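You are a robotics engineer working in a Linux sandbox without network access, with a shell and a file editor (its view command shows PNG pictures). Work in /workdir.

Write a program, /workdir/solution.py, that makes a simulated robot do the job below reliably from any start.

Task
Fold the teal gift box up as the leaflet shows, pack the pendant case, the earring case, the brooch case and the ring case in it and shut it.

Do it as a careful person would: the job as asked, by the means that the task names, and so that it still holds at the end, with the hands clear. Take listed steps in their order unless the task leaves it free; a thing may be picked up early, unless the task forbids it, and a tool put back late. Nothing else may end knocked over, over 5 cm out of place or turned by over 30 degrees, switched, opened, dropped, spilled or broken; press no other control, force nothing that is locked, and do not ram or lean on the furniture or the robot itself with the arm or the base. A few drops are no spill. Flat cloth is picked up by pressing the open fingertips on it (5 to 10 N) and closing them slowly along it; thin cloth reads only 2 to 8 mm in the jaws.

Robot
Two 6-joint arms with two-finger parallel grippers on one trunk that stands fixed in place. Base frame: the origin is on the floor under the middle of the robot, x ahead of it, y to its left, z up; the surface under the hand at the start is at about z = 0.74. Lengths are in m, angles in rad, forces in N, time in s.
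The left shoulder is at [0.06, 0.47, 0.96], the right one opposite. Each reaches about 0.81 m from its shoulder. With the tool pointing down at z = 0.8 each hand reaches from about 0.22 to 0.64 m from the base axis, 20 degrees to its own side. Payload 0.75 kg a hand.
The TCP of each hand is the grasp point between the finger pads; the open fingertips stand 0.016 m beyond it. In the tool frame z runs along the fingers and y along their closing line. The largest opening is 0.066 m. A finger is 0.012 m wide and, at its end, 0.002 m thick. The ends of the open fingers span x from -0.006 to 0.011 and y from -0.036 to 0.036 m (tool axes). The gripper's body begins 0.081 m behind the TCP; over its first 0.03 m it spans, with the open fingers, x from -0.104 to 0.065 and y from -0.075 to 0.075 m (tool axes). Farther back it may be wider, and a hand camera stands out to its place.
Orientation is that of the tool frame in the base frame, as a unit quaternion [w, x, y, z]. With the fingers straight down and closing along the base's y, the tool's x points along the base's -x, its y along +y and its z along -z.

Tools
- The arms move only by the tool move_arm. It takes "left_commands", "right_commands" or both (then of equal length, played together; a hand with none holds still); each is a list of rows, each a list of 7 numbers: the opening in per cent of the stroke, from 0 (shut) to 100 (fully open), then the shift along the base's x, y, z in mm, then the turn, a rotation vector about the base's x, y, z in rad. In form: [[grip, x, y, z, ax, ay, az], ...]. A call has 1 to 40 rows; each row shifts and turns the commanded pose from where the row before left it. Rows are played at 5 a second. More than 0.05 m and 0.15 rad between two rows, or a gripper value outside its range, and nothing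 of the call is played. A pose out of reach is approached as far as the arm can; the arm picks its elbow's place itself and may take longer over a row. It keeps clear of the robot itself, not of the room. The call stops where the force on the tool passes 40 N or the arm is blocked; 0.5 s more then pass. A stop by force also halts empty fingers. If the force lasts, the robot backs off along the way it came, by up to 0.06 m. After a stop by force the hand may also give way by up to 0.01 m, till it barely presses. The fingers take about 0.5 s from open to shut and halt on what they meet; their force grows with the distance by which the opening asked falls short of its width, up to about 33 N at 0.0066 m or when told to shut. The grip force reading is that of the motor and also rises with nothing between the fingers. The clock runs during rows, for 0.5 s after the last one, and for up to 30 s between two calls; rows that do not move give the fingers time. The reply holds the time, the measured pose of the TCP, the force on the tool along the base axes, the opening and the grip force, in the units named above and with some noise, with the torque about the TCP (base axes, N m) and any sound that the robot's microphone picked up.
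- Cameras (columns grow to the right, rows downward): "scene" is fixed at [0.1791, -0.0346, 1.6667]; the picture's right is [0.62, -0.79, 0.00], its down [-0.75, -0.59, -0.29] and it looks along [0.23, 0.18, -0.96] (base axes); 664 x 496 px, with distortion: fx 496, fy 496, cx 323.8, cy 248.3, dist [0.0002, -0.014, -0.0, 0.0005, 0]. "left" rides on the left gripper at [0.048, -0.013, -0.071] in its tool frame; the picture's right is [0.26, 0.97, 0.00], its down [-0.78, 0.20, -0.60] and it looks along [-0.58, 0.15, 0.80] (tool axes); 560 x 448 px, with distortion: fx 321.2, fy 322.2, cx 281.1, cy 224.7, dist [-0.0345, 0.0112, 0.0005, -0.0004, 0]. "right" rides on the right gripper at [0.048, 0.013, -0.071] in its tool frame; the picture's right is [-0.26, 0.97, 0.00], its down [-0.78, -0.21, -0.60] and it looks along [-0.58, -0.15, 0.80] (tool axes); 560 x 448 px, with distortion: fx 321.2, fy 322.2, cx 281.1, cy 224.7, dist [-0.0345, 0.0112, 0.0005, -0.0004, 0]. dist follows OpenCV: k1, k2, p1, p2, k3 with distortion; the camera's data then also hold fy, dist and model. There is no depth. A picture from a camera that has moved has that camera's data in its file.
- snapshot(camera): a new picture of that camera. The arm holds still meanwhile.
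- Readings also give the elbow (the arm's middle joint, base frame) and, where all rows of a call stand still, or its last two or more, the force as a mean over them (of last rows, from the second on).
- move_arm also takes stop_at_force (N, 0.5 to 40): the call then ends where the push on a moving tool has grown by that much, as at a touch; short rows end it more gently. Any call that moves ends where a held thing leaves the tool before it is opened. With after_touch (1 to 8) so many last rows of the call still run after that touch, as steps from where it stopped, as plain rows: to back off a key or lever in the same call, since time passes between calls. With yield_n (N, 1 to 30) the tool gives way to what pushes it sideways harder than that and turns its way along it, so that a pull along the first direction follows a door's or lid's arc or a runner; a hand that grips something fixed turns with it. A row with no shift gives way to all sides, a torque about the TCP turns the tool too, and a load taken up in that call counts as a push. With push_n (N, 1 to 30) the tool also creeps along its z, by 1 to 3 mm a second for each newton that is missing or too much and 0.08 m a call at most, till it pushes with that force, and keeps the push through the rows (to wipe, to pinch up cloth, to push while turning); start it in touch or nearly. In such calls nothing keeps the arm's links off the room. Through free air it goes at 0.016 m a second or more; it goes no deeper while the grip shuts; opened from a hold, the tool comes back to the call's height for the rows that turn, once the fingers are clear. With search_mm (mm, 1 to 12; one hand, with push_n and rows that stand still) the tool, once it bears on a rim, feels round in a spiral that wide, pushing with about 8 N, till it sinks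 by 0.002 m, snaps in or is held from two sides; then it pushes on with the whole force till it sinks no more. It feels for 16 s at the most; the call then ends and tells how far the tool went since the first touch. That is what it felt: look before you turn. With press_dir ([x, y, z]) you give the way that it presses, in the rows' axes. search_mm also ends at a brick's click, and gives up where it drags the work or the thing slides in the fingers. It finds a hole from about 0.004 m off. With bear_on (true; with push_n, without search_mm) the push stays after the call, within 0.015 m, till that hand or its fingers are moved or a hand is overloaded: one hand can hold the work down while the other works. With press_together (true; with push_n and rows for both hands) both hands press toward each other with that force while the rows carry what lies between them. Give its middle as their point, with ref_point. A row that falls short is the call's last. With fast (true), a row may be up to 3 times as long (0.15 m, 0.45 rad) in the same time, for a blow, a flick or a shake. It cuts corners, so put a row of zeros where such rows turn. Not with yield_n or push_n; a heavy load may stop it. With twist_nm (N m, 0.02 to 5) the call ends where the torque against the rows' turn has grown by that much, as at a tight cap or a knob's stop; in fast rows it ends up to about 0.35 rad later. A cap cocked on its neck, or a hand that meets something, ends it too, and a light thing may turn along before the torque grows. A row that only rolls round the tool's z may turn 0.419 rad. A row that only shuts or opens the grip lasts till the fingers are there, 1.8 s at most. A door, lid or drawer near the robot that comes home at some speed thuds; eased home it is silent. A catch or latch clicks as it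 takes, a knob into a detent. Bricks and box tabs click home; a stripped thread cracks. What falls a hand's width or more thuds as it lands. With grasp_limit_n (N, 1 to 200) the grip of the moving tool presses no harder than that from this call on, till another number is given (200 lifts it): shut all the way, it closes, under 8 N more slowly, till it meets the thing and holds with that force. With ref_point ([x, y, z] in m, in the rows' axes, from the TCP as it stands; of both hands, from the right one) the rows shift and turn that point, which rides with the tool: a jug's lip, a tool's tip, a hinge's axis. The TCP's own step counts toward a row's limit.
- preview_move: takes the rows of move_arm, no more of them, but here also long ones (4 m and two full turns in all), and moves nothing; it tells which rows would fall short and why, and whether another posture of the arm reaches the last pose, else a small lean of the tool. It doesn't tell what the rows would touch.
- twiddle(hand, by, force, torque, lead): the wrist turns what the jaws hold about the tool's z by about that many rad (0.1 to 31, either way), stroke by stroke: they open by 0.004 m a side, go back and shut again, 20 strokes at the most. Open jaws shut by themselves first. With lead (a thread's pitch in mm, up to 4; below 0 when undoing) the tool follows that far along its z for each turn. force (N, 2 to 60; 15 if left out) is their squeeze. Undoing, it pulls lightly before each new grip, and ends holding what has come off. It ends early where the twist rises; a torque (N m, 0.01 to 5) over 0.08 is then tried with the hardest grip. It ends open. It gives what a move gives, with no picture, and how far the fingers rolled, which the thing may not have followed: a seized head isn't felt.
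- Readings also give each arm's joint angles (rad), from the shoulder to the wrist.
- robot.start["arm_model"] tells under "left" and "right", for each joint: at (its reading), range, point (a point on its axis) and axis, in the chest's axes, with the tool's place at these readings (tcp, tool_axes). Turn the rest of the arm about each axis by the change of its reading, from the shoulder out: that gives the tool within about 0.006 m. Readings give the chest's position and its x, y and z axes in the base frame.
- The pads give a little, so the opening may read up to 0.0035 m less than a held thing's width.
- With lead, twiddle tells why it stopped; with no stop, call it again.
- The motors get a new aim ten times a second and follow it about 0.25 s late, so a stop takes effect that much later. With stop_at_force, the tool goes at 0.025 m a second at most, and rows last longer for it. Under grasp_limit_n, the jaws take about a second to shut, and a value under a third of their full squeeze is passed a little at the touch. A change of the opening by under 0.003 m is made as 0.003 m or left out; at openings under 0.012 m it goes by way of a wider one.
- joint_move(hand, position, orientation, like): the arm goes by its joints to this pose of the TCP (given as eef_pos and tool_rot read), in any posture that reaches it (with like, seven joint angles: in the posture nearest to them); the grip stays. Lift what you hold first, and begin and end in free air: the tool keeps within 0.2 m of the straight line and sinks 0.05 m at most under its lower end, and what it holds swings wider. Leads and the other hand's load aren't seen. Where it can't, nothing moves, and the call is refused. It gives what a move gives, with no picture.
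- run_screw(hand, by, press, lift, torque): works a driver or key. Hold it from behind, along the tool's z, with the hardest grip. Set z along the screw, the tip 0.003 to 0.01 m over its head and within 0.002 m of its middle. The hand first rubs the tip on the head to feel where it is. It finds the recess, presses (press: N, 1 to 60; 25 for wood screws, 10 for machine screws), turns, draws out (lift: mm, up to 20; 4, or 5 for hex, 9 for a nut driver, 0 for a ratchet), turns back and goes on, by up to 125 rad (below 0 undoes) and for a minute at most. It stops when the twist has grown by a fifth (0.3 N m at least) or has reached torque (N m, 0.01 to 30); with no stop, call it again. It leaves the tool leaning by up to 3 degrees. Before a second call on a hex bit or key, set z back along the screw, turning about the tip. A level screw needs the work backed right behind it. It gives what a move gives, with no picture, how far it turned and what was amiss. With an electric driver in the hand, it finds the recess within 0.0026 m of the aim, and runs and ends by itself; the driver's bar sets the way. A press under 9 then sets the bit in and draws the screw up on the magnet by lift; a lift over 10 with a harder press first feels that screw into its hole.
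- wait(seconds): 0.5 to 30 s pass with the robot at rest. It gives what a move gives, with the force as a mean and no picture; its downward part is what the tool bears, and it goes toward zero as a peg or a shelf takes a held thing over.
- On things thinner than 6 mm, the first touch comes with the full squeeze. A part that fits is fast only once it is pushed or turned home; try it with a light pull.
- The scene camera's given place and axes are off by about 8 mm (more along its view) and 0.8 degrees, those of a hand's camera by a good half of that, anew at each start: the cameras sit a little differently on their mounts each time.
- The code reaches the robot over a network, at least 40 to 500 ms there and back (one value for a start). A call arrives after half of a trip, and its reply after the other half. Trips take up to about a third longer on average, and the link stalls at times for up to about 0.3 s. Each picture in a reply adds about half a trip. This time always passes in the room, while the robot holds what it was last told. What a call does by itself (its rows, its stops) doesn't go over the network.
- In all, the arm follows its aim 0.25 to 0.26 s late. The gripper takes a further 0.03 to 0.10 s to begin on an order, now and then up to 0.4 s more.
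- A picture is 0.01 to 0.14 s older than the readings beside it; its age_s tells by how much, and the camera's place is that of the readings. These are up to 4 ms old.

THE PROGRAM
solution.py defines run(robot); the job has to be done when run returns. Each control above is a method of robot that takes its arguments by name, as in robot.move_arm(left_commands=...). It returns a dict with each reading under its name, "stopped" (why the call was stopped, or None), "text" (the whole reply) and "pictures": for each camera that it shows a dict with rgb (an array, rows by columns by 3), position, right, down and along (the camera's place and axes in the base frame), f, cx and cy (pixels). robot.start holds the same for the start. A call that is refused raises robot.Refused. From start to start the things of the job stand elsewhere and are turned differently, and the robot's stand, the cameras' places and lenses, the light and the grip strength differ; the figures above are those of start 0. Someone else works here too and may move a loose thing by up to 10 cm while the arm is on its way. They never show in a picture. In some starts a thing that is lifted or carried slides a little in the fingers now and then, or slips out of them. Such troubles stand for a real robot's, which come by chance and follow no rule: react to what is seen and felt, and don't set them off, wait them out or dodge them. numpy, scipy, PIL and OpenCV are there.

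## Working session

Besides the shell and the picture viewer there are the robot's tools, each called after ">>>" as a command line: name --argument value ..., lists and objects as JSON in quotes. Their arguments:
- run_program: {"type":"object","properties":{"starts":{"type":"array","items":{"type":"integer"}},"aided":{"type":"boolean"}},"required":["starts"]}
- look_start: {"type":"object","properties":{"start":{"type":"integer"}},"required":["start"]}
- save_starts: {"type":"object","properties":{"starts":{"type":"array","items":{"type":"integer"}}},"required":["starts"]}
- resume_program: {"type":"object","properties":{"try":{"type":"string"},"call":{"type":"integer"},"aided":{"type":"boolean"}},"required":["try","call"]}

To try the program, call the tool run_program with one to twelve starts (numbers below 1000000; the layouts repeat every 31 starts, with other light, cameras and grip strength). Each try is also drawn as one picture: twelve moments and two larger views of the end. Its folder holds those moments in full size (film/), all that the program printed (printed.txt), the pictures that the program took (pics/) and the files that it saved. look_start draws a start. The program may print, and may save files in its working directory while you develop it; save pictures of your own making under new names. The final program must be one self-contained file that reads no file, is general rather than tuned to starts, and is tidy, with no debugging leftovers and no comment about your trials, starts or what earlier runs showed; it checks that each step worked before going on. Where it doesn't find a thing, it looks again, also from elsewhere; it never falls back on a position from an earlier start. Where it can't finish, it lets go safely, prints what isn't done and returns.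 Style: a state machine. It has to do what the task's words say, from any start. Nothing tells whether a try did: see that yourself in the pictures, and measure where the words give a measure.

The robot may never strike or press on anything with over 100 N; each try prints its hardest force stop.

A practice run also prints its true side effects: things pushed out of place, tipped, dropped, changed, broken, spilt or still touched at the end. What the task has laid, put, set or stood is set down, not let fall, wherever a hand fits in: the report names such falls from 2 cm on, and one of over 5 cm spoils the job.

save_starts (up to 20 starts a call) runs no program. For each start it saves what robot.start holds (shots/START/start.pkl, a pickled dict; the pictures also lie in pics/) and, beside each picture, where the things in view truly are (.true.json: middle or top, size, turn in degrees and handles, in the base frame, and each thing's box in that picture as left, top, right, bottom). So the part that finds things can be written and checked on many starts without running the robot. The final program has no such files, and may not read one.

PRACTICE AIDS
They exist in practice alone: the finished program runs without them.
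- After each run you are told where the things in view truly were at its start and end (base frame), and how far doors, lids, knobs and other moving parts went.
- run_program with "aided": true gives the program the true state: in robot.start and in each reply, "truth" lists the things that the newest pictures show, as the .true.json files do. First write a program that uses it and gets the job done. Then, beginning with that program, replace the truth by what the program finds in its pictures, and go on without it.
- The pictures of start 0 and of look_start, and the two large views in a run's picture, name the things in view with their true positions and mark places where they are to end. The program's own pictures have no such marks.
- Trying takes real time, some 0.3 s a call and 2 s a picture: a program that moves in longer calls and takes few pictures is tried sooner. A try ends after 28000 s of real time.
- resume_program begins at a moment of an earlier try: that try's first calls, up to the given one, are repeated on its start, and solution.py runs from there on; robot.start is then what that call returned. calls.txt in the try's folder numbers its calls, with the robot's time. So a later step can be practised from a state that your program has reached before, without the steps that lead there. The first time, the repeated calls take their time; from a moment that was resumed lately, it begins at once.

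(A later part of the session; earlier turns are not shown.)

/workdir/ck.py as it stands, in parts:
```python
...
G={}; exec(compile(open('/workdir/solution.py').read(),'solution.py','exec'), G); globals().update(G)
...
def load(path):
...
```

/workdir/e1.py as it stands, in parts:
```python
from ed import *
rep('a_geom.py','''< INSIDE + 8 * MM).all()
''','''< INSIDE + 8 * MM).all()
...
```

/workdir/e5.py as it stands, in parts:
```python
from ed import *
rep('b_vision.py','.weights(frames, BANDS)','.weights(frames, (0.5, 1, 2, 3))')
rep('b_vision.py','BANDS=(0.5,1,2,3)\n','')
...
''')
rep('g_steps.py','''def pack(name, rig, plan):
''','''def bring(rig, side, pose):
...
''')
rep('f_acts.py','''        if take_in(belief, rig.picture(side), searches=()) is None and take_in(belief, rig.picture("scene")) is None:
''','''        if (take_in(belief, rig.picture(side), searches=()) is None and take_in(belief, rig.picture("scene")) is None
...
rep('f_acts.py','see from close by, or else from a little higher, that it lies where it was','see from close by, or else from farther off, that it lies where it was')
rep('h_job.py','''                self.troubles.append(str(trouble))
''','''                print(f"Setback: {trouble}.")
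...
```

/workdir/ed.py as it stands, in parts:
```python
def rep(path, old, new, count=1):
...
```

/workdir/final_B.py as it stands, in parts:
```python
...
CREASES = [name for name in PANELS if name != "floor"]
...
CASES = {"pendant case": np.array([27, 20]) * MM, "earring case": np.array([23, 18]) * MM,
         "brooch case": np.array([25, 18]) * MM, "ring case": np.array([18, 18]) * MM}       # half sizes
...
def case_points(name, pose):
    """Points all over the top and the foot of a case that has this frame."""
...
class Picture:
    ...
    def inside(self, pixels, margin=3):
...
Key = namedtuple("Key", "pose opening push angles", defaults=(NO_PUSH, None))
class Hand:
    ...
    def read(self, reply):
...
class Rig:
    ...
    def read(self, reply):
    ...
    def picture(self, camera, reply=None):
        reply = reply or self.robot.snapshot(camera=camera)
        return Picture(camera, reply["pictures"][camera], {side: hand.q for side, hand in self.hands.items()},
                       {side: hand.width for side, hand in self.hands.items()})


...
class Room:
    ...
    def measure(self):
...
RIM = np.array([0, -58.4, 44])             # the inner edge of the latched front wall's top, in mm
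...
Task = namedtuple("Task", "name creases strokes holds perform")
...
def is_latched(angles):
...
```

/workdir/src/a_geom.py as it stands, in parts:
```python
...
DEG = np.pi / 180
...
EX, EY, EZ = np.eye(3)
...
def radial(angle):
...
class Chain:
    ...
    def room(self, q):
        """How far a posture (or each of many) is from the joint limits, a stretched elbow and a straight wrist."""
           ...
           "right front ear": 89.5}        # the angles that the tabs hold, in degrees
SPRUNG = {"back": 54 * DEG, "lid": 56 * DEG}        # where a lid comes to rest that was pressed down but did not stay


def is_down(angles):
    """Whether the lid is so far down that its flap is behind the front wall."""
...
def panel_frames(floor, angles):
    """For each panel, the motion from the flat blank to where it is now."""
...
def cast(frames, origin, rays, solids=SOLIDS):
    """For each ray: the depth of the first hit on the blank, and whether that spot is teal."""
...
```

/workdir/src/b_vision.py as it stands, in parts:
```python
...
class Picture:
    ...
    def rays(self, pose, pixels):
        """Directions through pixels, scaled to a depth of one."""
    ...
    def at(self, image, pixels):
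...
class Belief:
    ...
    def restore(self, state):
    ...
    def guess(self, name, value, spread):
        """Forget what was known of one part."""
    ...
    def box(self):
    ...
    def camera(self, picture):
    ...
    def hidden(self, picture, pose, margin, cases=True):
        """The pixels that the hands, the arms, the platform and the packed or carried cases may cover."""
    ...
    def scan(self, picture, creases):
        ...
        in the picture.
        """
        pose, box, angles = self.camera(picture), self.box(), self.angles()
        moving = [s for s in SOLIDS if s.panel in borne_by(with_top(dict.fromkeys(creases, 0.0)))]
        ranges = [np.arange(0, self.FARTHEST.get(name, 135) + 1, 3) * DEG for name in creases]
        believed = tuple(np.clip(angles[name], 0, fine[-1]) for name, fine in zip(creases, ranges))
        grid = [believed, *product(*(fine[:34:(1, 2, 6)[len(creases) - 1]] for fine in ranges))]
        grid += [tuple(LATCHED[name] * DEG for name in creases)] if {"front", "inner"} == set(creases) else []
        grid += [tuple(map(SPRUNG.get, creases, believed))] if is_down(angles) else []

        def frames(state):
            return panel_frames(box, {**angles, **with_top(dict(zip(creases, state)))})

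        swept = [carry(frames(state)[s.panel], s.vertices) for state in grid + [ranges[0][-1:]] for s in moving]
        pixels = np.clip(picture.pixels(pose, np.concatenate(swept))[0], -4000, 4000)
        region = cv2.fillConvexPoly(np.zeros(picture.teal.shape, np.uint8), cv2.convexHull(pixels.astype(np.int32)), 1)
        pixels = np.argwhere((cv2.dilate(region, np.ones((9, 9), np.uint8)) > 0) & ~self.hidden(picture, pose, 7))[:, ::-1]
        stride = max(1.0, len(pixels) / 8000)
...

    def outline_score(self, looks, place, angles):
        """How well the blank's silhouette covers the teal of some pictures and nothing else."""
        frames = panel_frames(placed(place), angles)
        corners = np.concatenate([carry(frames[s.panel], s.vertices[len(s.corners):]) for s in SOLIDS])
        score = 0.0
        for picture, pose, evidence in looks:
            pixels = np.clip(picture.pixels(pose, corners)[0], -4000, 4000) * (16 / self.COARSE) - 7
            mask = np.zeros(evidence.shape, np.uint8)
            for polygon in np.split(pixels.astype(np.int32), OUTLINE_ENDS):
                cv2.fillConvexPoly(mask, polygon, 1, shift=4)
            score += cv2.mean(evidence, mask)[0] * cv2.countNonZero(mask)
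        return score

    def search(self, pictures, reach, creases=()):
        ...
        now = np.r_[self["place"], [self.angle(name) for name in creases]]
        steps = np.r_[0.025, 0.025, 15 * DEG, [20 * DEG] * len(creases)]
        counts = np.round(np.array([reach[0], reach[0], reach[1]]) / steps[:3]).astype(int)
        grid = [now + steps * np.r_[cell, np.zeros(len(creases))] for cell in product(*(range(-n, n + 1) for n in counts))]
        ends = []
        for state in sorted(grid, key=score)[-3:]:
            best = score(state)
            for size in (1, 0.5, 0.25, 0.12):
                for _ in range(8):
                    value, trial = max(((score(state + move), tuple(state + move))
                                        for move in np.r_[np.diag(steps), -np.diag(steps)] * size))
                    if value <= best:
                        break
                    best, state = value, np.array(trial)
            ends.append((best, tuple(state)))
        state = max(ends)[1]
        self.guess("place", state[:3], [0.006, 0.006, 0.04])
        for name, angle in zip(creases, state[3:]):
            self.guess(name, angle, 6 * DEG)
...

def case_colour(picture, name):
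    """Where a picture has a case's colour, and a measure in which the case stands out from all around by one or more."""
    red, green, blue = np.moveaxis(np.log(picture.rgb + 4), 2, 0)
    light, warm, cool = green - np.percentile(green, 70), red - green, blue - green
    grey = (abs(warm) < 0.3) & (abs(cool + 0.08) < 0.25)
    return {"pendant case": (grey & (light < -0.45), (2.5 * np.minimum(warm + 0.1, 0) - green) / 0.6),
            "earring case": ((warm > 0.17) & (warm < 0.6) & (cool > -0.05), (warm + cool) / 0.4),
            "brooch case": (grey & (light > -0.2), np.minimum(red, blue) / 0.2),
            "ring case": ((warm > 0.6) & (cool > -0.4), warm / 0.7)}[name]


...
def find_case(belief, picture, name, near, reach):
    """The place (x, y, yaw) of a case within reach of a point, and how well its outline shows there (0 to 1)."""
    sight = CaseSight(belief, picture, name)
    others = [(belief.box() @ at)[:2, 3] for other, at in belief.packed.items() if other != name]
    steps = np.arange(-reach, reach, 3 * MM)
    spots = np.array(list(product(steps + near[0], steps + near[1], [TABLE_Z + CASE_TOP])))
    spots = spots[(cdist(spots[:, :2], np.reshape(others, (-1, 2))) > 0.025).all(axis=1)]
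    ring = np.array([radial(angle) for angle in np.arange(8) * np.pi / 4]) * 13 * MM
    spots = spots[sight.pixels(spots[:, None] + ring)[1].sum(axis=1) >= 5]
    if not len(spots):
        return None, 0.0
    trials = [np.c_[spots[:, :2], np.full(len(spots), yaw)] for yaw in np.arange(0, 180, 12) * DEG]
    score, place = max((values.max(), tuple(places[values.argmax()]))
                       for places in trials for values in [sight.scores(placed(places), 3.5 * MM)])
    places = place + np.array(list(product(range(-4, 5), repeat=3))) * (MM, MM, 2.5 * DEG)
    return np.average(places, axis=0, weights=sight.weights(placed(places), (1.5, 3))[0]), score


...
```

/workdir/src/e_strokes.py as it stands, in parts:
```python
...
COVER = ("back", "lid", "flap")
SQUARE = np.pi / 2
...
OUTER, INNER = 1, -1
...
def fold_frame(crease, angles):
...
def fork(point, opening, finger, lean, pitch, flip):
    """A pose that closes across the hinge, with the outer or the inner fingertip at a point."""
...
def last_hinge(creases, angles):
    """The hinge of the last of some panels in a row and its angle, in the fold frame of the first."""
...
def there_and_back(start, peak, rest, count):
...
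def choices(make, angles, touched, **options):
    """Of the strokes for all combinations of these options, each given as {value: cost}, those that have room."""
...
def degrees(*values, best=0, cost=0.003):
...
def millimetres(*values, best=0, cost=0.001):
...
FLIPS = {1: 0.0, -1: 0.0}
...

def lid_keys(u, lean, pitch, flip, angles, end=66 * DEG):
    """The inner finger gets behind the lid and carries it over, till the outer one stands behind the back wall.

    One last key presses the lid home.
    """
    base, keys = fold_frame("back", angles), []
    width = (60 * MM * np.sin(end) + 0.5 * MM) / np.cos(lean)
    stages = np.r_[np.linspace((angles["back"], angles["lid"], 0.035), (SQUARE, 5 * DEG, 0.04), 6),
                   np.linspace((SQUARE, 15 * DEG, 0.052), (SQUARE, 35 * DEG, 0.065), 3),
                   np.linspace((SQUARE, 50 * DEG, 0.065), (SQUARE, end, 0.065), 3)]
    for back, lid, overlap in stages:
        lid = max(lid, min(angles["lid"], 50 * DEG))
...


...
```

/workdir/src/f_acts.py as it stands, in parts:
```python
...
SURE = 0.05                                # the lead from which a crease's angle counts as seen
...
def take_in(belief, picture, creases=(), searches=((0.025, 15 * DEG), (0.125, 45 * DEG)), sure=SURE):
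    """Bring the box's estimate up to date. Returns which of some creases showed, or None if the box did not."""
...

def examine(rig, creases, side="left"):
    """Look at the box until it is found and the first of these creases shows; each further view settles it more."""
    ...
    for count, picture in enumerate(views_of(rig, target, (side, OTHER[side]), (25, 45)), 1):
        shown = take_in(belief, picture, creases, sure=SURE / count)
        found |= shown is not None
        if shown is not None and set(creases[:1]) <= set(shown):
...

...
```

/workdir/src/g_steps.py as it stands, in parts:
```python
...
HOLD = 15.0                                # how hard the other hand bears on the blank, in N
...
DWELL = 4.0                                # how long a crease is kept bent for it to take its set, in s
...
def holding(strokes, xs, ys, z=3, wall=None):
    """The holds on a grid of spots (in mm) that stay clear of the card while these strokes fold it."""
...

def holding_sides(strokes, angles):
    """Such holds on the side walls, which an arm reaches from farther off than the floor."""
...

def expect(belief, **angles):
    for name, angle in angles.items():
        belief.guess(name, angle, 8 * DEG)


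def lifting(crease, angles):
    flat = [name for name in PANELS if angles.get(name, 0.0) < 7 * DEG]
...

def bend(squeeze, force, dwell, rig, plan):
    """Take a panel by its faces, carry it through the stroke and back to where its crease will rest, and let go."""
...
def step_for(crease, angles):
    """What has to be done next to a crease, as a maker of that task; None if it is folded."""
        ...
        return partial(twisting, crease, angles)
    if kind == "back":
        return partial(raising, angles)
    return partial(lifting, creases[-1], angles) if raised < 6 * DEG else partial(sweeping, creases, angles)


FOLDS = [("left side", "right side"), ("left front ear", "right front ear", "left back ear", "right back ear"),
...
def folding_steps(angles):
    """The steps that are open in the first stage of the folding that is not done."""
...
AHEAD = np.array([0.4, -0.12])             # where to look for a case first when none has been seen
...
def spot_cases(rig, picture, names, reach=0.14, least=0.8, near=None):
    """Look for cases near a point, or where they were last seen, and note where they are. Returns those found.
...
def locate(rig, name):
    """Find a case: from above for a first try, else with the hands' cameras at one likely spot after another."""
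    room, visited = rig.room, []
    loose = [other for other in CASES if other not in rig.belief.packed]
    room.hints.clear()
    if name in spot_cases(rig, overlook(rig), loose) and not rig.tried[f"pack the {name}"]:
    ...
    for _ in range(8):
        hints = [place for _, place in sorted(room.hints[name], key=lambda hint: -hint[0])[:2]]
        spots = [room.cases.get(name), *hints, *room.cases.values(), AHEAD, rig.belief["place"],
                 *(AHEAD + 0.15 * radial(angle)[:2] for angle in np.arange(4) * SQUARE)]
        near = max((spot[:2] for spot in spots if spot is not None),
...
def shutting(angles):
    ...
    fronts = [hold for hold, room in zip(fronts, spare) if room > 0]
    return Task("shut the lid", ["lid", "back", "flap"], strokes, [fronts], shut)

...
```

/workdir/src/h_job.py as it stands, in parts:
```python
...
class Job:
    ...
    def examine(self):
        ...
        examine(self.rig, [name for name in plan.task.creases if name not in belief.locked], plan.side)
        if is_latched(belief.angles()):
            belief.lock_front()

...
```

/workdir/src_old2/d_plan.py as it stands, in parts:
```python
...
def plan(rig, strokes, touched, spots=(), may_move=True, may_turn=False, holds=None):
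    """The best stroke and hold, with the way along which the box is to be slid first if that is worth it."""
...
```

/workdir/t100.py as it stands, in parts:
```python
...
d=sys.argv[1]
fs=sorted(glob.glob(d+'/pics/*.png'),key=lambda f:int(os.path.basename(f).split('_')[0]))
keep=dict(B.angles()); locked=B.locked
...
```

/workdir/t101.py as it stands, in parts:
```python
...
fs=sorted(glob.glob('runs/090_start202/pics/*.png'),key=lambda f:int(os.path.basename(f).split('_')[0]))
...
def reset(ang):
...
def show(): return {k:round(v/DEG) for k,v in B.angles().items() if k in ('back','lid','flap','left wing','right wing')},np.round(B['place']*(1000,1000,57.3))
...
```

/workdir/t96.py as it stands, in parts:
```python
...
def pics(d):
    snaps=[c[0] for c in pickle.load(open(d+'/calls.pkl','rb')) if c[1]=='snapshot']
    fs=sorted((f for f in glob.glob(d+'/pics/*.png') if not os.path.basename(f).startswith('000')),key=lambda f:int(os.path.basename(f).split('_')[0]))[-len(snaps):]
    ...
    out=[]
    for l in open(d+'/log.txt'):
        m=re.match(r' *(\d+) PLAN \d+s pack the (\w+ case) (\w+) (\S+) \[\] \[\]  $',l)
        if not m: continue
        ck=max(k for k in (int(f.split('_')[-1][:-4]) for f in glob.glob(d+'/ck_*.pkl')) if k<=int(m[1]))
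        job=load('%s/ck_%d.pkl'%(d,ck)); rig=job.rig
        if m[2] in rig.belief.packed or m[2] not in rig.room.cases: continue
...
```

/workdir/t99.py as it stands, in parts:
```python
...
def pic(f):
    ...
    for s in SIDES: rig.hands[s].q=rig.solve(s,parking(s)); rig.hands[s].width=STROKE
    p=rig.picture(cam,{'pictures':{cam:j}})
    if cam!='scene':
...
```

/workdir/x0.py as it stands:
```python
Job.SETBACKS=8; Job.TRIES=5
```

```bash
cd /workdir; python - <<'E'
from ed import *
rep('b_vision.py','''    spots = spots[(cdist(spots[:, :2], np.reshape(others, (-1, 2))) > 0.025).all(axis=1)]
''','''    spots = spots[(cdist(spots[:, :2], np.reshape(others, (-1, 2))) > 0.025).all(axis=1) & (spots[:, 0] < WORK_X)]
''')
rep('b_vision.py','''def case_colour(picture, name):''','''WORK_X = 0.64                              # the hands work no farther ahead than this


def case_colour(picture, name):''')
rep('g_steps.py','''        hints = [place for _, place in sorted(room.hints[name], key=lambda hint: -hint[0])[:2]]
        spots = [room.cases.get(name), *hints, *room.cases.values(), AHEAD, rig.belief["place"],
''','''        hints = sorted(room.hints[name], key=lambda hint: -hint[0])[:2] + [(0.5, place) for place in fellows]
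        hints.sort(key=lambda hint: min((np.linalg.norm((hint[1] - at)[:2]) for at in fellows), default=0) - hint[0])
        spots = [room.cases.get(name), *(place for _, place in hints), AHEAD, rig.belief["place"],
''')
rep('g_steps.py','''    for _ in range(8):
        hints =''','''    for _ in range(8):
        fellows = [place for other, place in room.cases.items() if other != name]
        hints =''')
rep('g_steps.py','''    """Find a case: from above for a first try, else with the hands' cameras at one likely spot after another."""''',
'''    """Find a case: from above for a first try, else with the hands' cameras at one likely spot after another.

    A spot is the likelier the better the case showed there and the nearer it is to where the others stood.
    """''')
# the sprung lid
rep('b_vision.py','''        grid += [tuple(map(SPRUNG.get, creases, believed))] if is_down(angles) else []
''','')
rep('b_vision.py','''    def outline_score(self''','''    def shows_sprung(self, picture):
        """Whether a picture has teal where only a lid that has sprung open would be."""
        pose, angles = self.camera(picture), self.angles()
        pixels = np.argwhere(~self.hidden(picture, pose, 7)[::4, ::4])[:, ::-1] * 4.0
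        down, up = (cast(panel_frames(self.box(), state), pose[:3, 3], picture.rays(pose, pixels))
                    for state in (angles, {**angles, **SPRUNG}))
        teal = picture.at(picture.is_teal, pixels[up[1] & np.isinf(down[0])])
        return teal.sum() > max(80, 0.6 * len(teal))

    def outline_score(self''')
rep('a_geom.py','''SPRUNG = {"back": 54 * DEG, "lid": 56 * DEG}        # where a lid comes to rest that was pressed down but did not stay
''','''SPRUNG = {"back": 53 * DEG, "lid": 54 * DEG, "flap": 50 * DEG}      # how a lid rests that was down but did not stay
''')
rep('f_acts.py','''        shown = take_in(belief, picture, creases, sure=SURE / count)
''','''        if is_down(belief.angles()) and belief.shows_sprung(picture):
            expect(belief, **SPRUNG)
        shown = take_in(belief, picture, creases, sure=SURE / count)
''')
rep('g_steps.py','''def expect(belief, **angles):
    for name, angle in angles.items():
        belief.guess(name, angle, 8 * DEG)


''','')
rep('f_acts.py','''def examine(rig''','''def expect(belief, **angles):
    for name, angle in angles.items():
        belief.guess(name, angle, 8 * DEG)


def examine(rig''')
# the flap of a standing lid
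rep('e_strokes.py','''def lid_keys(u''','''def flap_keys(u, give, pitch, flip, angles):
    """The fingers take the flap of the raised lid by its faces and bend it, while the lid gives way to the back."""
    base, now = fold_frame("back", angles), np.array([angles[name] for name in COVER])

    def key(stage, over=0.0):
        state = {**angles, **dict(zip(COVER, stage))}
        hinge, angle = last_hinge(COVER, state)
        point = hinge + (0.014 + over) * radial(angle) + u * EZ
        return Key(base @ fork(point, 0.0, OUTER, SQUARE - angle, pitch, flip), 0.026, angles=state)

    peak, rest = (*(1 - give) * now[:2], 115 * DEG), (*now[:2] * (1 - give / 3), 62 * DEG)
    return [key(now, 0.045)] + [key(stage) for stage in there_and_back(now, peak, rest, 10)]


def lid_keys(u''')
rep('g_steps.py','''def bend(squeeze''','''def curling(angles):
    strokes = choices(flap_keys, angles, ["flap"], u=millimetres(0, -35, 35), give={0.3: 0.0, 0.55: 0.1},
                      pitch=degrees(0, -25, 25, -45, 45), flip=FLIPS)
    holds = holding(strokes, (0, -55, 55), RIM[1:2], RIM[2], "front") + holding_sides(strokes, angles)
    return Task("fold the flap anew", ["flap", "back", "lid"], strokes, [holds], partial(bend, 12.0, HOLD, DWELL))


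def bend(squeeze''')
rep('g_steps.py','''    if kind == "back":
        return partial(raising, angles)
''','''    if kind == "back":
        return partial(raising, angles)
    if kind in ("wing", "flap") and not step_for("back", angles):
        return partial(curling, angles) if kind == "flap" else None
''')
E
./mk.sh x0.py; cat > t103.py <<'E'
from t101 import *
def one(a):
    f,ang=a; reset(ang); p=pic(f); sp=B.shows_sprung(p)
    if sp: expect(B,**SPRUNG)
    r=G['_take_in'](B,p,['lid','back','flap'],searches=[(0.025,15*DEG)])
    return os.path.basename(f),sp,r,*show()
with Pool(6) as P:
    for r in P.map(one,[(f,dict(back=88,lid=93,flap=87)) for f in fs[-5:]]): print(*r)
reset(dict(back=52,lid=51,flap=31)); rig.room.bare[:]=True; rig.room.measure()
st=folding_steps(B.angles()); t0=time.time(); t=st[0](); print(t.name,len(t.strokes),len(t.holds[0]),time.time()-t0)
for place in ([.3,.072,-6*DEG],[.35,.06,-25*DEG],[.38,.06,9*DEG],[.31,.125,-40*DEG]):
    B.guess('place',np.array(place),[1e-3,1e-3,.01]); t0=time.time()
    try:
        pl,way=G['_plan_any'](rig,st,[]); print(pl.score,pl.side,np.round(pl.stroke.make.args,2),[(h.make.func.__name__,h.make.args) for h in pl.holds],len(way),way[-1:],time.time()-t0)
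    except Trouble as e: print(e)
E
python t103.py
```

```text
806_left.png False ['back', 'flap'] {'back': 56, 'lid': 119, 'flap': -4, 'right wing': 102, 'left wing': 96} [301.  69.  -6.]
809_right.png True [] {'back': 52, 'lid': 52, 'flap': 31, 'right wing': 100, 'left wing': 96} [303.  68.  -6.]
811_left.png True [] {'back': 54, 'lid': 55, 'flap': 50, 'right wing': 102, 'left wing': 96} [302.  72.  -6.]
814_right.png True ['lid', 'back'] {'back': 49, 'lid': 56, 'flap': 18, 'right wing': 95, 'left wing': 95} [302.  68.  -6.]
816_scene.png True ['flap'] {'back': 34, 'lid': 40, 'flap': 72, 'right wing': 102, 'left wing': 94} [302.  72.  -5.]
fold the flap anew 28 201 1.0653355121612549
0.25585593466188594 left [ 0.   0.6 -0.4  1. ] [('clamp_keys', ('right side', 0.025, 0.0, 0.3839724354387525, 1))] 0 [] 0.9883813858032227
0.2762 left [ 0.   0.6 -0.4 -1. ] [('clamp_keys', ('right side', 0.025, 0.0, 0.3839724354387525, -1))] 0 [] 1.3806555271148682
0.2321095557923065 left [ 0.   0.3 -0.4 -1. ] [('clamp_keys', ('right side', 0.025, 0.0, 0.3839724354387525, -1))] 5 [array([ 0.3,  0.1, -0.7])] 13.700763463973999
0.28 left [0.  0.6 0.  1. ] [('leaning', ('front', array([ 0.1, -0.1,  0. ]), 0.7853981633974483, -0.5235987755982988, 0.0))] 0 [] 1.0974104404449463
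```

```bash
cd /workdir; cat > t104.py <<'E'
from t101 import *
def nums(p):
    pose, angles = B.camera(p), B.angles()
    pixels = np.argwhere(~B.hidden(p, pose, 7)[::4, ::4])[:, ::-1] * 4.0
    down, up = (cast(panel_frames(B.box(), state), pose[:3, 3], p.rays(pose, pixels)) for state in (angles, {**angles, **SPRUNG}))
    teal = p.at(p.is_teal, pixels[up[1] & np.isinf(down[0])]); 
    sh=[]
    for n,at in B.packed.items():
        pts=case_points(n,B.box()@at)[1::2]; px,d=p.pixels(pose,pts); ok=p.inside(px)&~p.at(B.hidden(p,pose,7,cases=False),px)
        sh.append((int(ok.sum()),int((p.at(case_colour(p,n)[0],px)&ok).sum())))
    return teal.sum(),len(teal),sh
for f in fs[-5:]:
    reset(dict(back=88,lid=93,flap=87)); print(os.path.basename(f),nums(pic(f)))
reset(dict(back=88,lid=93,flap=87))
for c,f in enumerate(fs[-5:],1):
    p=pic(f)
    if is_down(B.angles()) and B.shows_sprung(p): expect(B,**SPRUNG)
    print(G['_take_in'](B,p,['lid','back','flap'],searches=[(0.025,15*DEG)],sure=SURE/c),*show())
E
python t104.py
```

```text
806_left.png (np.int64(229), 389, [(81, 35), (81, 37), (81, 71), (81, 55)])
809_right.png (np.int64(859), 901, [(81, 40), (81, 61), (81, 56), (81, 48)])
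811_left.png (np.int64(586), 716, [(81, 0), (69, 0), (73, 18), (81, 0)])
814_right.png (np.int64(560), 679, [(81, 46), (81, 61), (81, 61), (81, 56)])
816_scene.png (np.int64(122), 135, [(81, 53), (66, 41), (69, 0), (81, 0)])
['back', 'flap'] {'back': 56, 'lid': 119, 'flap': -4, 'right wing': 102, 'left wing': 96} [301.  69.  -6.]
['back', 'flap'] {'back': 52, 'lid': 52, 'flap': 31, 'right wing': 100, 'left wing': 96} [303.  69.  -6.]
['back'] {'back': 50, 'lid': 52, 'flap': 31, 'right wing': 100, 'left wing': 96} [303.  69.  -6.]
['lid', 'back', 'flap'] {'back': 47, 'lid': 58, 'flap': 30, 'right wing': 97, 'left wing': 95} [303.  69.  -6.]
None {'back': 47, 'lid': 58, 'flap': 30, 'right wing': 97, 'left wing': 95} [303.  69.  -6.]
```

```bash
cd /workdir; python - <<'E'
from ed import *
rep('b_vision.py','max(80, 0.6 * len(teal))','max(80, 0.45 * len(teal))')
rep('h_job.py','''        if is_latched(belief.angles()):
''','''        if "flap" in plan.task.creases[1:] and not is_down(belief.angles()):
            examine(self.rig, ["flap"], plan.side)
        if is_latched(belief.angles()):
''')
rep('g_steps.py','''    holds = holding(strokes, (0, -55, 55), RIM[1:2], RIM[2], "front")
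    for hold in holds:                         # held by its front rim alone, the box may tip
        hold.cost += 0.2
    holds += holding(strokes, (0, -45, 45), [-28]) + holding_sides(strokes, angles)
''','''    holds = holding_rim(strokes) + holding(strokes, (0, -45, 45), [-28]) + holding_sides(strokes, angles)
''')
rep('g_steps.py','''    holds = holding(strokes, (0, -55, 55), RIM[1:2], RIM[2], "front") + holding_sides(strokes, angles)
''','''    holds = holding_rim(strokes) + holding_sides(strokes, angles)
''')
rep('g_steps.py','''def holding_sides(strokes''','''def holding_rim(strokes):
    """Such holds on the latched front wall; they cost more, since the box may tip."""
    holds = holding(strokes, (0, -55, 55), RIM[1:2], RIM[2], "front")
    for hold in holds:
        hold.cost += 0.2
    return holds


def holding_sides(strokes''')
E
./mk.sh x0.py; cat > t105.py <<'E'
from ck import *
import glob,json,re,os
from multiprocessing import Pool
def pic(rig,d,n):
    snaps=[c[0] for c in pickle.load(open(d+'/calls.pkl','rb')) if c[1]=='snapshot']
    fs=sorted((f for f in glob.glob(d+'/pics/*.png') if not os.path.basename(f).startswith('000')),key=lambda f:int(os.path.basename(f).split('_')[0]))[-len(snaps):]
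    f=fs[snaps.index(n)]; cam=f.split('_')[-1][:-4]
    j=json.load(open(f[:-3]+'json')); j['rgb']=cv2.imread(f)[...,::-1]
    return rig.picture(cam,{'pictures':{cam:j}})
def one(d):
    try:
        C={c[0]:c for c in pickle.load(open(d+'/calls.pkl','rb'))}
        L=open(d+'/log.txt').read().split('\n'); n0=[int(l.split()[0]) for l in L if 'PLAN' in l and 'shut the lid' in l]
        if not n0: return d,'no shut'
        ck=max(k for k in (int(f.split('_')[-1][:-4]) for f in glob.glob(d+'/ck_*.pkl')) if k<=n0[-1])
        job=load('%s/ck_%d.pkl'%(d,ck)); rig=job.rig; B=rig.belief; expect(B,back=88*DEG,lid=93*DEG,flap=87*DEG); out=[]
        for n in [c for c in C if C[c][1]=='snapshot' and c>n0[-1]+25]:
            rig.read(C[n-1][3]); p=pic(rig,d,n); pose, angles = B.camera(p), B.angles()
            pixels = np.argwhere(~B.hidden(p, pose, 7)[::4, ::4])[:, ::-1] * 4.0
            down, up = (cast(panel_frames(B.box(), state), pose[:3, 3], p.rays(pose, pixels)) for state in (angles, {**angles, **SPRUNG}))
            teal = p.at(p.is_teal, pixels[up[1] & np.isinf(down[0])]); out.append((n,p.camera,int(teal.sum()),len(teal),bool(B.shows_sprung(p))))
        return d[-11:],out,L[-4][-60:]
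    except Exception as e: return d,repr(e)
with Pool(6) as P:
    for o in P.map(one,sorted(glob.glob('/workdir/runs/08[789]_start*'))): print(*o)
E
python t105.py; cat > t106.py <<'E'
from t99 import *
d='runs/090_start206'
state,_=pickle.load(open('cal_206.pkl','rb')); B.restore(state); B.packed.clear(); room=rig.room; room.cases.clear(); room.hints.clear()
for k in CREASES: B.guess(k,0.,1e-3)
B.locked=()
print(spot_cases(rig,pic(d+'/pics/038_scene.png'),CASES),{k:np.round(v*(1000,1000,57.3)) for k,v in room.cases.items()},[(round(float(s),2),np.round(p*(1000,1000,57.3))) for s,p in room.hints['brooch case']])
print(G['_find_case'](B,pic(d+'/pics/041_left.png'),'brooch case',np.array([.73,.1]),.2))
for n in ('915_left',): print(G['_find_case'](B,pic(d+'/pics/%s.png'%n),'brooch case',np.array([.32,-.116]),.2))
E
python t100.py runs/090_start206; python t106.py
```

```text
087_start48 [(772, 'left', 120, 573, False), (775, 'right', 0, 1017, False), (777, 'left', 58, 1062, False), (780, 'right', 50, 799, False), (782, 'scene', 0, 664, False)] ap 84 Lw 94 Rw 100 OFF [('top', 84, '92'), ('in', 96, '87')]
087_start50 [(772, 'left', 0, 480, False), (775, 'right', 0, 992, False)] )'] | T 316 173 741 y5 t0 bk 88 lid 95 flap 84 Lw 93 Rw 100 
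087_start52 [(678, 'left', 0, 509, False), (681, 'right', 0, 1660, False), (683, 'left', 0, 855, False), (686, 'right', 0, 1238, False), (688, 'scene', 0, 569, False), (696, 'scene', 0, 569, False), (698, 'left', 0, 724, False), (701, 'right', 0, 1706, False)] 0 bk 87 lid 95 flap 84 Lw 93 Rw 100 OFF [('flap', 72, '84')]
087_start55 [(787, 'left', 2, 556, False), (790, 'right', 0, 1510, False)] 0)'] | T 311 24 741 y4 t0 bk 87 lid 95 flap 84 Lw 95 Rw 99? 
087_start57 [(762, 'left', 24, 634, False), (765, 'right', 2, 1584, False)] 0 bk 87 lid 96 flap 82 Lw 97 Rw 100 OFF [('flap', 75, '82')]
087_start59 [(801, 'left', 0, 548, False), (804, 'right', 140, 1620, False), (806, 'left', 200, 975, False), (809, 'right', 0, 1421, False), (811, 'scene', 190, 729, False), (819, 'scene', 192, 729, False), (821, 'left', 0, 1056, False), (824, 'right', 280, 1618, False), (826, 'left', 191, 981, False), (829, 'right', 0, 1420, False), (831, 'scene', 194, 729, False), (836, 'scene', 194, 729, False), (838, 'left', 0, 1067, False), (841, 'right', 273, 1638, False), (843, 'left', 197, 967, False), (846, 'right', 0, 1391, False), (848, 'scene', 196, 729, False), (853, 'scene', 196, 729, False), (855, 'left', 0, 1074, False), (858, 'right', 295, 1615, False), (860, 'left', 178, 945, False), (863, 'right', 0, 1433, False), (865, 'scene', 199, 729, False)] FF [('bk', 88, '54'), ('lid', 93, '54'), ('flap', 87, '25')]
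087_start62 [(755, 'left', 0, 473, False), (758, 'right', 0, 1053, False)] )'] | T 309 154 741 y5 t0 bk 87 lid 95 flap 84 Lw 96 Rw 99? 
087_start66 [(777, 'left', 0, 503, False), (780, 'right', 0, 1061, False)] 0)'] | T 304 160 741 y4 t0 bk 88 lid 95 flap 84 Lw 97 Rw 99 
087_start67 [(788, 'left', 0, 493, False), (791, 'right', 0, 987, False)] '] | T 360 130 741 y2 t0 bk 87 lid 95 flap 85 Lw 97 Rw 100? 
/workdir/runs/087_start70 no shut
087_start71 [(691, 'left', 0, 294, False), (694, 'right', 0, 1510, False), (696, 'left', 1, 798, False), (699, 'right', 0, 1232, False), (701, 'scene', 0, 563, False)] '] | T 302 13 741 y-42 t0 bk 87 lid 96? flap 84 Lw 96 Rw 98 
087_start77 [(676, 'left', 32, 1283, False), (679, 'right', 0, 1283, False)] )'] | T 359 62 741 y-21 t0 bk 87 lid 93 flap 86 Lw 97 Rw 98 
88_start101 [(707, 'left', 0, 683, False), (710, 'right', 0, 1167, False), (712, 'left', 111, 1213, False), (715, 'right', 2, 918, False), (717, 'scene', 0, 0, False)] )'] | T 362 62 741 y-22 t0 bk 87 lid 95 flap 84 Lw 95 Rw 98 
88_start121 [(754, 'left', 0, 1245, False), (757, 'right', 3, 1427, False)] )'] | T 376 65 741 y8 t0 bk 87 lid 96 flap 84 Lw 95 Rw 100? 
088_start39 [(781, 'left', 0, 463, False), (784, 'right', 0, 1109, False)] '] | T 368 63 741 y-14 t0 bk 87? lid 95 flap 85 Lw 95 Rw 98 
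088_start41 [(694, 'left', 9, 761, False), (696, 'right', 0, 1132, False), (699, 'left', 0, 903, False), (702, 'right', 0, 410, False), (704, 'scene', 0, 528, False)] '] | T 343 58 741 y-23 t0 bk 87 lid 95 flap 84 Lw 94 Rw 100 
088_start42 [(695, 'left', 6, 1292, False), (697, 'right', 2, 1130, False)] 0)'] | T 319 57 741 y4 t0 bk 87 lid 94 flap 85 Lw 100 Rw 96 
088_start43 [(794, 'left', 3, 847, False), (796, 'right', 0, 1158, False)] '] | T 341 42 741 y-20 t0 bk 87 lid 96 flap 84 Lw 95 Rw 101 
088_start60 [(671, 'left', 21, 1298, False), (673, 'right', 0, 1200, False)]  t0 bk 87 lid 95 flap 84 Lw 96 Rw 96 OFF [('lid', 87, '95')]
088_start63 [(704, 'left', 6, 372, False), (707, 'right', 7, 880, False)] ] | T 372 75 741 y-9 t0 bk 87? lid 96 flap 84 Lw 94 Rw 100? 
088_start69 [(706, 'left', 0, 520, False), (709, 'right', 0, 1095, False)] 0)'] | T 306 91 741 y2 t0 bk 86 lid 89 flap 89 Lw 96 Rw 100 
/workdir/runs/088_start81 no shut
088_start90 [(794, 'left', 6, 1270, False), (797, 'right', 0, 1384, False), (799, 'left', 341, 1691, False), (802, 'right', 10, 848, False), (804, 'scene', 0, 390, False)] )'] | T 392 59 741 y13 t0 bk 87 lid 93 flap 86 Lw 96 Rw 100 
088_start96 [(933, 'left', 0, 975, False), (936, 'right', 0, 1391, False)] '] | T 317 155 741 y9 t0 bk 87 lid 96 flap 84 Lw 96 Rw 100? 
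089_start69 [(734, 'left', 8, 535, False), (737, 'right', 6, 1079, False)] )'] | T 305 101 741 y4 t0 bk 87 lid 94 flap 86 Lw 96 Rw 100 
[True, True, True]
007_right.png []; 009_right.png []; 013_right.png []; 015_right.png []; 018_right.png []; 022_left.png []; 025_left.png []; 029_left.png []; 032_left.png []; 034_left.png []; 037_scene.png []; ['pendant case', 'earring case', 'ring case'] {'pendant case': array([ 364., -164.,   76.]), 'earring case': array([391., -86.,  65.]), 'ring case': array([314., -61., 170.])} [(0.73, array([ 306., -138.,  149.]))]
(array([0.6, 0.1, 2.1]), np.float32(0.32359228))
(array([ 0.3, -0.1,  1.2]), np.float32(1.0))
```

```bash
cd /workdir; awk '/PLAN.*shut the lid/{f=1} f' runs/087_start59/log.txt | cut -c1-200 | head -44; awk '/PLAN.*shut the lid/{f=1} f' runs/088_start39/log.txt | cut -c1-200 | head -34
```

```text
767 PLAN 0s shut the lid left 0.09 [0.0, 0.489, -0.262, 1.0] [([-2, -58, 54], [0.0, 0.663, 0.524, 1.0])]  
770  look r ok 103/114 B 340 22 y-51.4   | T 338 23 741 y-51 t0 bk 29 lid -0 flap 59? Lw 96? Rw 101? 
777   f [-1, 29, 58] r [-12 -50  43] miss [ 0.9  1.1 -1.6] F [ 2 -5 20] w 0.0 | T 338 23 741 y-51 t0 bk 29 lid -0 flap 59? Lw 96? Rw 101?
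779   f [50, 90, 58] l [ 3 64 79] miss [ 3.3 14.5 10.7] F [-6 12 20] w 63.0 | T 338 24 741 y-51 t0 bk 91 lid 32 flap 59? Lw 96 Rw 101
780   f r [-11 -88  80] miss [2.6 2.8 0.6] F [-1  5 -3] w 0.0 | T 333 21 741 y-49 t0 bk 91 lid 48 flap 13 Lw 96? Rw 101
781   f [66, 90, 58] l [ 0 38 52] miss [ 0.2 -2.7 -1.8] F [2 0 4] w 63.4 | T 333 21 741 y-49 t0 bk 91 lid 65 flap 13 Lw 96? Rw 101
782  look r ok 38/38 B 334 21 y-49.7   | T 333 21 741 y-49 t0 bk 91 lid 65 flap 13 Lw 96? Rw 101 OFF [('flap', 58, '13')]
783   f r [  0 -75  75] miss [-0.3 -5.4 -5.5] F [  3 -13   2] w 0.0 | T 333 21 742 y-50 t0 bk 84 lid 73 flap 25 Lw 96? Rw 101
784   both r [  0 -73  68] miss [-0.  -6.5 -8.5] F [  4 -14   2] w 0.0 | T 334 22 742 y-50 t0 bk 84 lid 73 flap 39 Lw 96? Rw 101
785   both r [  0 -71  62] miss [  0.4  -5.9 -10.1] F [  4 -14   1] w 0.0 | T 334 22 741 y-49 t0 bk 84 lid 73 flap 48 Lw 96? Rw 101
786   both r [  1 -65  64] miss [ 0.6 -2.4 -4.4] F [ 1 -9  2] w 0.0 | T 335 22 741 y-49 t0 bk 84 lid 70 flap 61 Lw 96? Rw 101
787   both r [  1 -62  61] miss [ 0.9 -1.3 -4. ] F [  0 -11   1] w 0.0 | T 335 22 741 y-49 t0 bk 83 lid 70 flap 70 Lw 96? Rw 101
788   both r [  2 -58  59] miss [ 1.9 -0.5 -3.4] F [  0 -11   2] w 0.0 | T 335 21 741 y-49 t0 bk 83 lid 69 flap 79 Lw 96? Rw 101
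789   both r [  3 -55  58] miss [ 2.5  0.3 -2.8] F [  1 -10   1] w 0.0 | T 335 21 741 y-48 t0 bk 84 lid 68 flap 87 Lw 96? Rw 101
790   both r [  4 -54  47] miss [ 4.5  3.6 -0.5] F [-1 -2  1] w 0.0 | T 333 20 741 y-46 t0 bk 90 lid 66 flap 102 Lw 96? Rw 101
791   both r [  5 -55  44] miss [ 4.6  1.9 -3.6] F [ 1 -1  0] w 0.0 | T 333 20 741 y-46 t0 bk 91 lid 66 flap 102 Lw 96? Rw 101
792   both r [  5 -55  44] miss [ 4.8  1.8 -3.7] F [ 0 -2  1] w 0.0 | T 333 20 741 y-46 t0 bk 91 lid 66 flap 102 Lw 96? Rw 101
793   both r [  5 -56  44] miss [ 4.8  1.8 -3.7] F [ 1 -2  2] w 0.0 | T 333 19 741 y-46 t0 bk 91 lid 66 flap 102 Lw 96? Rw 101
794   both r [  6 -70  48] miss [ 6.1  1.2 -3. ] F [ 2  2 -4] w 0.0 | T 331 17 741 y-46 t0 bk 84 lid 76 flap 72 Lw 96? Rw 101
795   f r [   3 -107   81] miss [ 3.2  0.6 -1.6] F [-1  4 -3] w 0.0 | T 332 20 741 y-46 t0 bk 85 lid 81 flap 43 Lw 96 Rw 100
801  look l FAIL 43/73 B 334 21 y-49.7 lid 93 bk 88 flap 87 ['lid 51(8,16) bk 96(59,2) flap 0(3,26)', 'lid 33(1,15) bk 90(34,0) flap 0(0,0)', 'lid 33(1,15) bk 90(34,0) flap 0(0,0)'] | T 277 6 737 y-32
804  look r FAIL 92/190 B 334 21 y-49.7 lid 93 bk 88 flap 87 ['lid 126(0,0) bk 90(3,0) flap 72(0,0)', 'lid 90(1,0) bk 90(7,0) flap 3(3,3)', 'lid 69(1,1) bk 90(5,0) flap 90(0,0)'] | T 277 5 736 y-32 t2
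806  look l FAIL 45/97 B 334 21 y-49.7 lid 93 bk 88 flap 87 ['lid 81(3,1) bk 90(9,0) flap 0(8,18)', 'lid 63(1,1) bk 93(4,0) flap 0(0,0)', 'lid 63(1,1) bk 93(4,0) flap 0(0,0)'] | T 277 5 736 y-32 t23 b
809  look r FAIL 23/77 B 334 21 y-49.7 lid 93 bk 88 flap 87 ['lid 84(0,0) bk 96(24,5) flap 72(0,0)', 'lid 72(1,1) bk 36(3,28) flap 90(0,0)', 'lid 84(0,0) bk 84(5,0) flap 12(0,2)'] | T 277 5 736 y-32 t
811  look s FAIL 95/393 B 334 21 y-49.7 lid 93 bk 88 flap 87 ['lid 117(1,3) bk 90(6,0) flap 75(0,1)', 'lid 129(1,1) bk 18(1,8) flap 69(1,1)', 'lid 129(1,1) bk 18(1,8) flap 69(1,1)'] | T 277 5 736 y-32
811 TROUBLE the box is not to be seen
819  look s FAIL 55/171 B 334 21 y-49.7   | T 277 5 736 y-32 t25 bk 56 lid 55 flap 25 Lw 97 Rw 100? OFF [('bk', 88, '56'), ('lid', 93, '55'), ('flap', 87, '25')]
821  look l FAIL 38/129 B 334 21 y-49.7 lid 93 bk 88 flap 87 ['lid 60(6,13) bk 96(57,10) flap 12(3,49)', 'lid 0(1,2) bk 90(4,0) flap 75(0,0)', 'lid 0(1,2) bk 90(4,0) flap 75(0,0)'] | T 277 5 736 y-32 
824  look r FAIL 38/134 B 334 21 y-49.7 lid 93 bk 88 flap 87 ['lid 72(0,0) bk 72(2,3) flap 3(1,1)', 'lid 54(0,1) bk 90(2,0) flap 90(0,0)', 'lid 54(0,1) bk 90(2,0) flap 90(0,0)'] | T 277 5 736 y-33 t25
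826  look l FAIL 39/119 B 334 21 y-49.7 lid 93 bk 88 flap 87 ['lid 81(3,1) bk 96(13,0) flap 0(8,18)', 'lid 63(1,2) bk 96(5,0) flap 0(0,0)', 'lid 63(1,2) bk 96(5,0) flap 0(0,0)'] | T 277 5 735 y-33 t25
829  look r FAIL 68/100 B 334 21 y-49.7 lid 93 bk 88 flap 87 ['lid 135(0,0) bk 96(25,7) flap 72(0,0)', 'lid 78(0,1) bk 54(3,13) flap 24(0,0)', 'lid 81(0,0) bk 57(6,12) flap 126(0,1)'] | T 276 5 735 y-
831  look s FAIL 113/293 B 334 21 y-49.7 lid 93 bk 88 flap 87 ['lid 117(1,3) bk 90(6,0) flap 72(0,1)', 'lid 129(1,3) bk 15(2,10) flap 69(0,1)', 'lid 129(1,3) bk 15(2,10) flap 69(0,1)'] | T 276 5 735 y
831 TROUBLE the box is not to be seen
836  look s FAIL 83/208 B 334 21 y-49.7   | T 276 4 735 y-33 t25 bk 55 lid 55 flap 25 Lw 97 Rw 100? OFF [('bk', 88, '55'), ('lid', 93, '55'), ('flap', 87, '25')]
838  look l FAIL 28/103 B 334 21 y-49.7 lid 93 bk 88 flap 87 ['lid 60(6,12) bk 96(46,11) flap 18(1,43)', 'lid 18(3,5) bk 72(15,15) flap 99(1,0)', 'lid 18(3,5) bk 72(15,15) flap 99(1,0)'] | T 276 4 735
841  look r FAIL 39/130 B 334 21 y-49.7 lid 93 bk 88 flap 87 ['lid 48(0,0) bk 90(2,0) flap 33(0,1)', 'lid 54(0,0) bk 90(1,0) flap 90(0,0)', 'lid 54(0,0) bk 90(1,0) flap 90(0,0)'] | T 276 4 735 y-33 t2
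843  look l FAIL 43/95 B 334 21 y-49.7 lid 93 bk 88 flap 87 ['lid 84(3,0) bk 90(13,0) flap 0(8,20)', 'lid 72(1,1) bk 90(2,0) flap 0(0,0)', 'lid 72(1,1) bk 90(2,0) flap 0(0,0)'] | T 276 4 735 y-33 t25 
846  look r FAIL 24/80 B 334 21 y-49.7 lid 93 bk 88 flap 87 ['lid 135(0,0) bk 96(25,7) flap 72(0,0)', 'lid 99(0,0) bk 54(4,24) flap 36(0,0)', 'lid 78(1,1) bk 88(7,0) flap 24(0,1)'] | T 276 4 735 y-33 
848  look s FAIL 79/228 B 334 21 y-49.7 lid 93 bk 88 flap 87 ['lid 117(0,3) bk 90(7,0) flap 72(0,2)', 'lid 78(4,3) bk 72(16,12) flap 117(0,2)', 'lid 78(4,3) bk 72(16,12) flap 117(0,2)'] | T 276 4 735 
848 TROUBLE the box is not to be seen
853  look s FAIL 84/239 B 334 21 y-49.7   | T 276 4 735 y-33 t25 bk 55 lid 54 flap 25 Lw 97 Rw 100? OFF [('bk', 88, '55'), ('lid', 93, '54'), ('flap', 87, '25')]
855  look l FAIL 36/120 B 334 21 y-49.7 lid 93 bk 88 flap 87 ['lid 60(6,12) bk 96(47,10) flap 9(2,47)', 'lid 0(1,2) bk 90(3,0) flap 90(1,0)', 'lid 0(1,2) bk 90(3,0) flap 90(1,0)'] | T 276 4 735 y-33 t
858  look r FAIL 46/135 B 334 21 y-49.7 lid 93 bk 88 flap 87 ['lid 90(0,0) bk 88(1,0) flap 87(0,0)', 'lid 90(0,0) bk 54(1,8) flap 90(0,0)', 'lid 90(0,0) bk 54(1,8) flap 90(0,0)'] | T 276 4 735 y-33 t2
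860  look l FAIL 43/98 B 334 21 y-49.7 lid 93 bk 88 flap 87 ['lid 87(3,0) bk 90(11,0) flap 0(10,18)', 'lid 51(1,2) bk 90(3,0) flap 0(0,0)', 'lid 51(1,2) bk 90(3,0) flap 0(0,0)'] | T 276 4 735 y-33 t25
748 PLAN 0s shut the lid left 0.23 [0.0, 0.489, 0.262, 1.0] [([-3, -64, 54], [0.0, 0.803, 0.0, 1.0])]  
750  look r ok 104/110 B 373 65 y-13.0   | T 370 68 741 y-13 t0 bk 28 lid -0? flap 64 Lw 95? Rw 99? 
757   f [-1, 28, 66] r [ -6 -53  42] miss [ 1.4 -0.6 -1.7] F [ 1 -1 18] w 0.0 | T 370 68 741 y-13 t0 bk 28 lid -0? flap 64 Lw 95? Rw 99?
758   bear 22.0 r [ -6 -53  41] miss [ 1.5 -0.9 -2.2] F [ 4  2 24] w 0.0 | T 370 68 742 y-13 t0 bk 28 lid -0? flap 64 Lw 95? Rw 99?
760   f [50, 90, 65] l [ 0 48 68] miss [-0.3 -1.7 -0.1] F [-4  3  4] w 63.0 | T 370 67 741 y-13 t0 bk 91 lid 50 flap 64 Lw 95 Rw 99
761   f r [ -7 -91  78] miss [ 0.3  1.4 -0.8] F [ 2  4 -2] w 0.0 | T 370 66 741 y-13 t0 bk 91 lid 51 flap 64 Lw 95 Rw 99
762   f [66, 90, 65] l [-1 39 54] miss [-0.8 -0.9  0.1] F [-7  2  4] w 63.3 | T 370 66 741 y-13 t0 bk 91 lid 65 flap 64 Lw 95 Rw 99
763  look r ok 23/23 B 372 64 y-13.1   | T 370 66 741 y-13 t0 bk 91 lid 65 flap 64 Lw 95 Rw 99 
764   f r [ -1 -66  84] miss [-0.9 -1.2 -1.1] F [-2 -4  2] w 0.0 | T 370 66 741 y-13 t0 bk 91 lid 66 flap 64 Lw 95 Rw 99
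766   both r [  1 -61  80] miss [ 0.9  0.3 -0.5] F [-1 -7  4] w 0.0 | T 370 66 741 y-13 t0 bk 91 lid 66 flap 70 Lw 95 Rw 99
767   both r [  1 -60  76] miss [ 1.1 -0.4 -0.8] F [-1 -6  4] w 0.0 | T 370 66 741 y-13 t0 bk 90 lid 67 flap 78 Lw 95 Rw 99
768   both r [  1 -57  73] miss [ 1.   0.8 -0.4] F [-1 -8  4] w 0.0 | T 370 66 741 y-13 t0 bk 89 lid 69 flap 88 Lw 95 Rw 99
769   both r [  1 -55  70] miss [ 0.5 -0.  -0.8] F [-2 -7  4] w 0.0 | T 370 66 741 y-13 t0 bk 89 lid 68 flap 96 Lw 95 Rw 99
770   both r [  0 -51  69] miss [-0.1  1.7  0.6] F [-3 -9  2] w 0.0 | T 370 66 741 y-13 t0 bk 90 lid 67 flap 109 Lw 95 Rw 99
771   both r [  0 -49  69] miss [-0.1  0.8  2.3] F [-1 -8  2] w 0.0 | T 370 66 741 y-14 t0 bk 90 lid 67 flap 115 Lw 95 Rw 99
772   both r [ -1 -51  49] miss [-1.1  1.9  1.4] F [ 0 -1  1] w 0.0 | T 368 65 743 y-13 t1 bk 91 lid 71 flap 118 Lw 95 Rw 99
773   both r [ -2 -54  42] miss [-2.4 -0.7 -5.9] F [ 1 -1 -3] w 0.0 | T 367 61 741 y-14 t0 bk 91 lid 74 flap 117 Lw 95 Rw 99
774   both r [ -1 -65  52] miss [-1.1  1.7  0.7] F [ 3  5 -4] w 0.0 | T 367 63 741 y-14 t0 bk 86 lid 89 flap 89 Lw 95? Rw 99
775   f r [   0 -101   83] miss [0.3 1.9 0.3] F [ 2  4 -4] w 0.0 | T 367 63 741 y-14 t0 bk 86 lid 89 flap 89 Lw 95? Rw 99
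781  look l ok 102/128 B 371 62 y-13.7 lid 94 bk 89 flap 87 ['lid 99(0,0) bk 88(26,0) flap 87(0,0)'] | T 368 63 741 y-14 t0 bk 87? lid 95 flap 85 Lw 95 Rw 98 
784  look r ok 143/156 B 370 62 y-13.8 lid 91 bk 88 flap 87 ['lid 90(0,0) bk 90(31,0) flap 72(0,0)'] | T 368 63 741 y-14 t0 bk 87? lid 95 flap 85 Lw 95 Rw 98 
784 == choose edge=300 t=1822 cpu=207 wall=08:20:18
END 785 {'pack the ring case': 3} ['the box has moved', 'the box has moved'] Ls 90 Rs 90? LF 90? RF 90? LB 89 RB 89 fr 89? top 88? in 91? bk 87 lid 95 Lw 95 Rw 98 flap 85?
```

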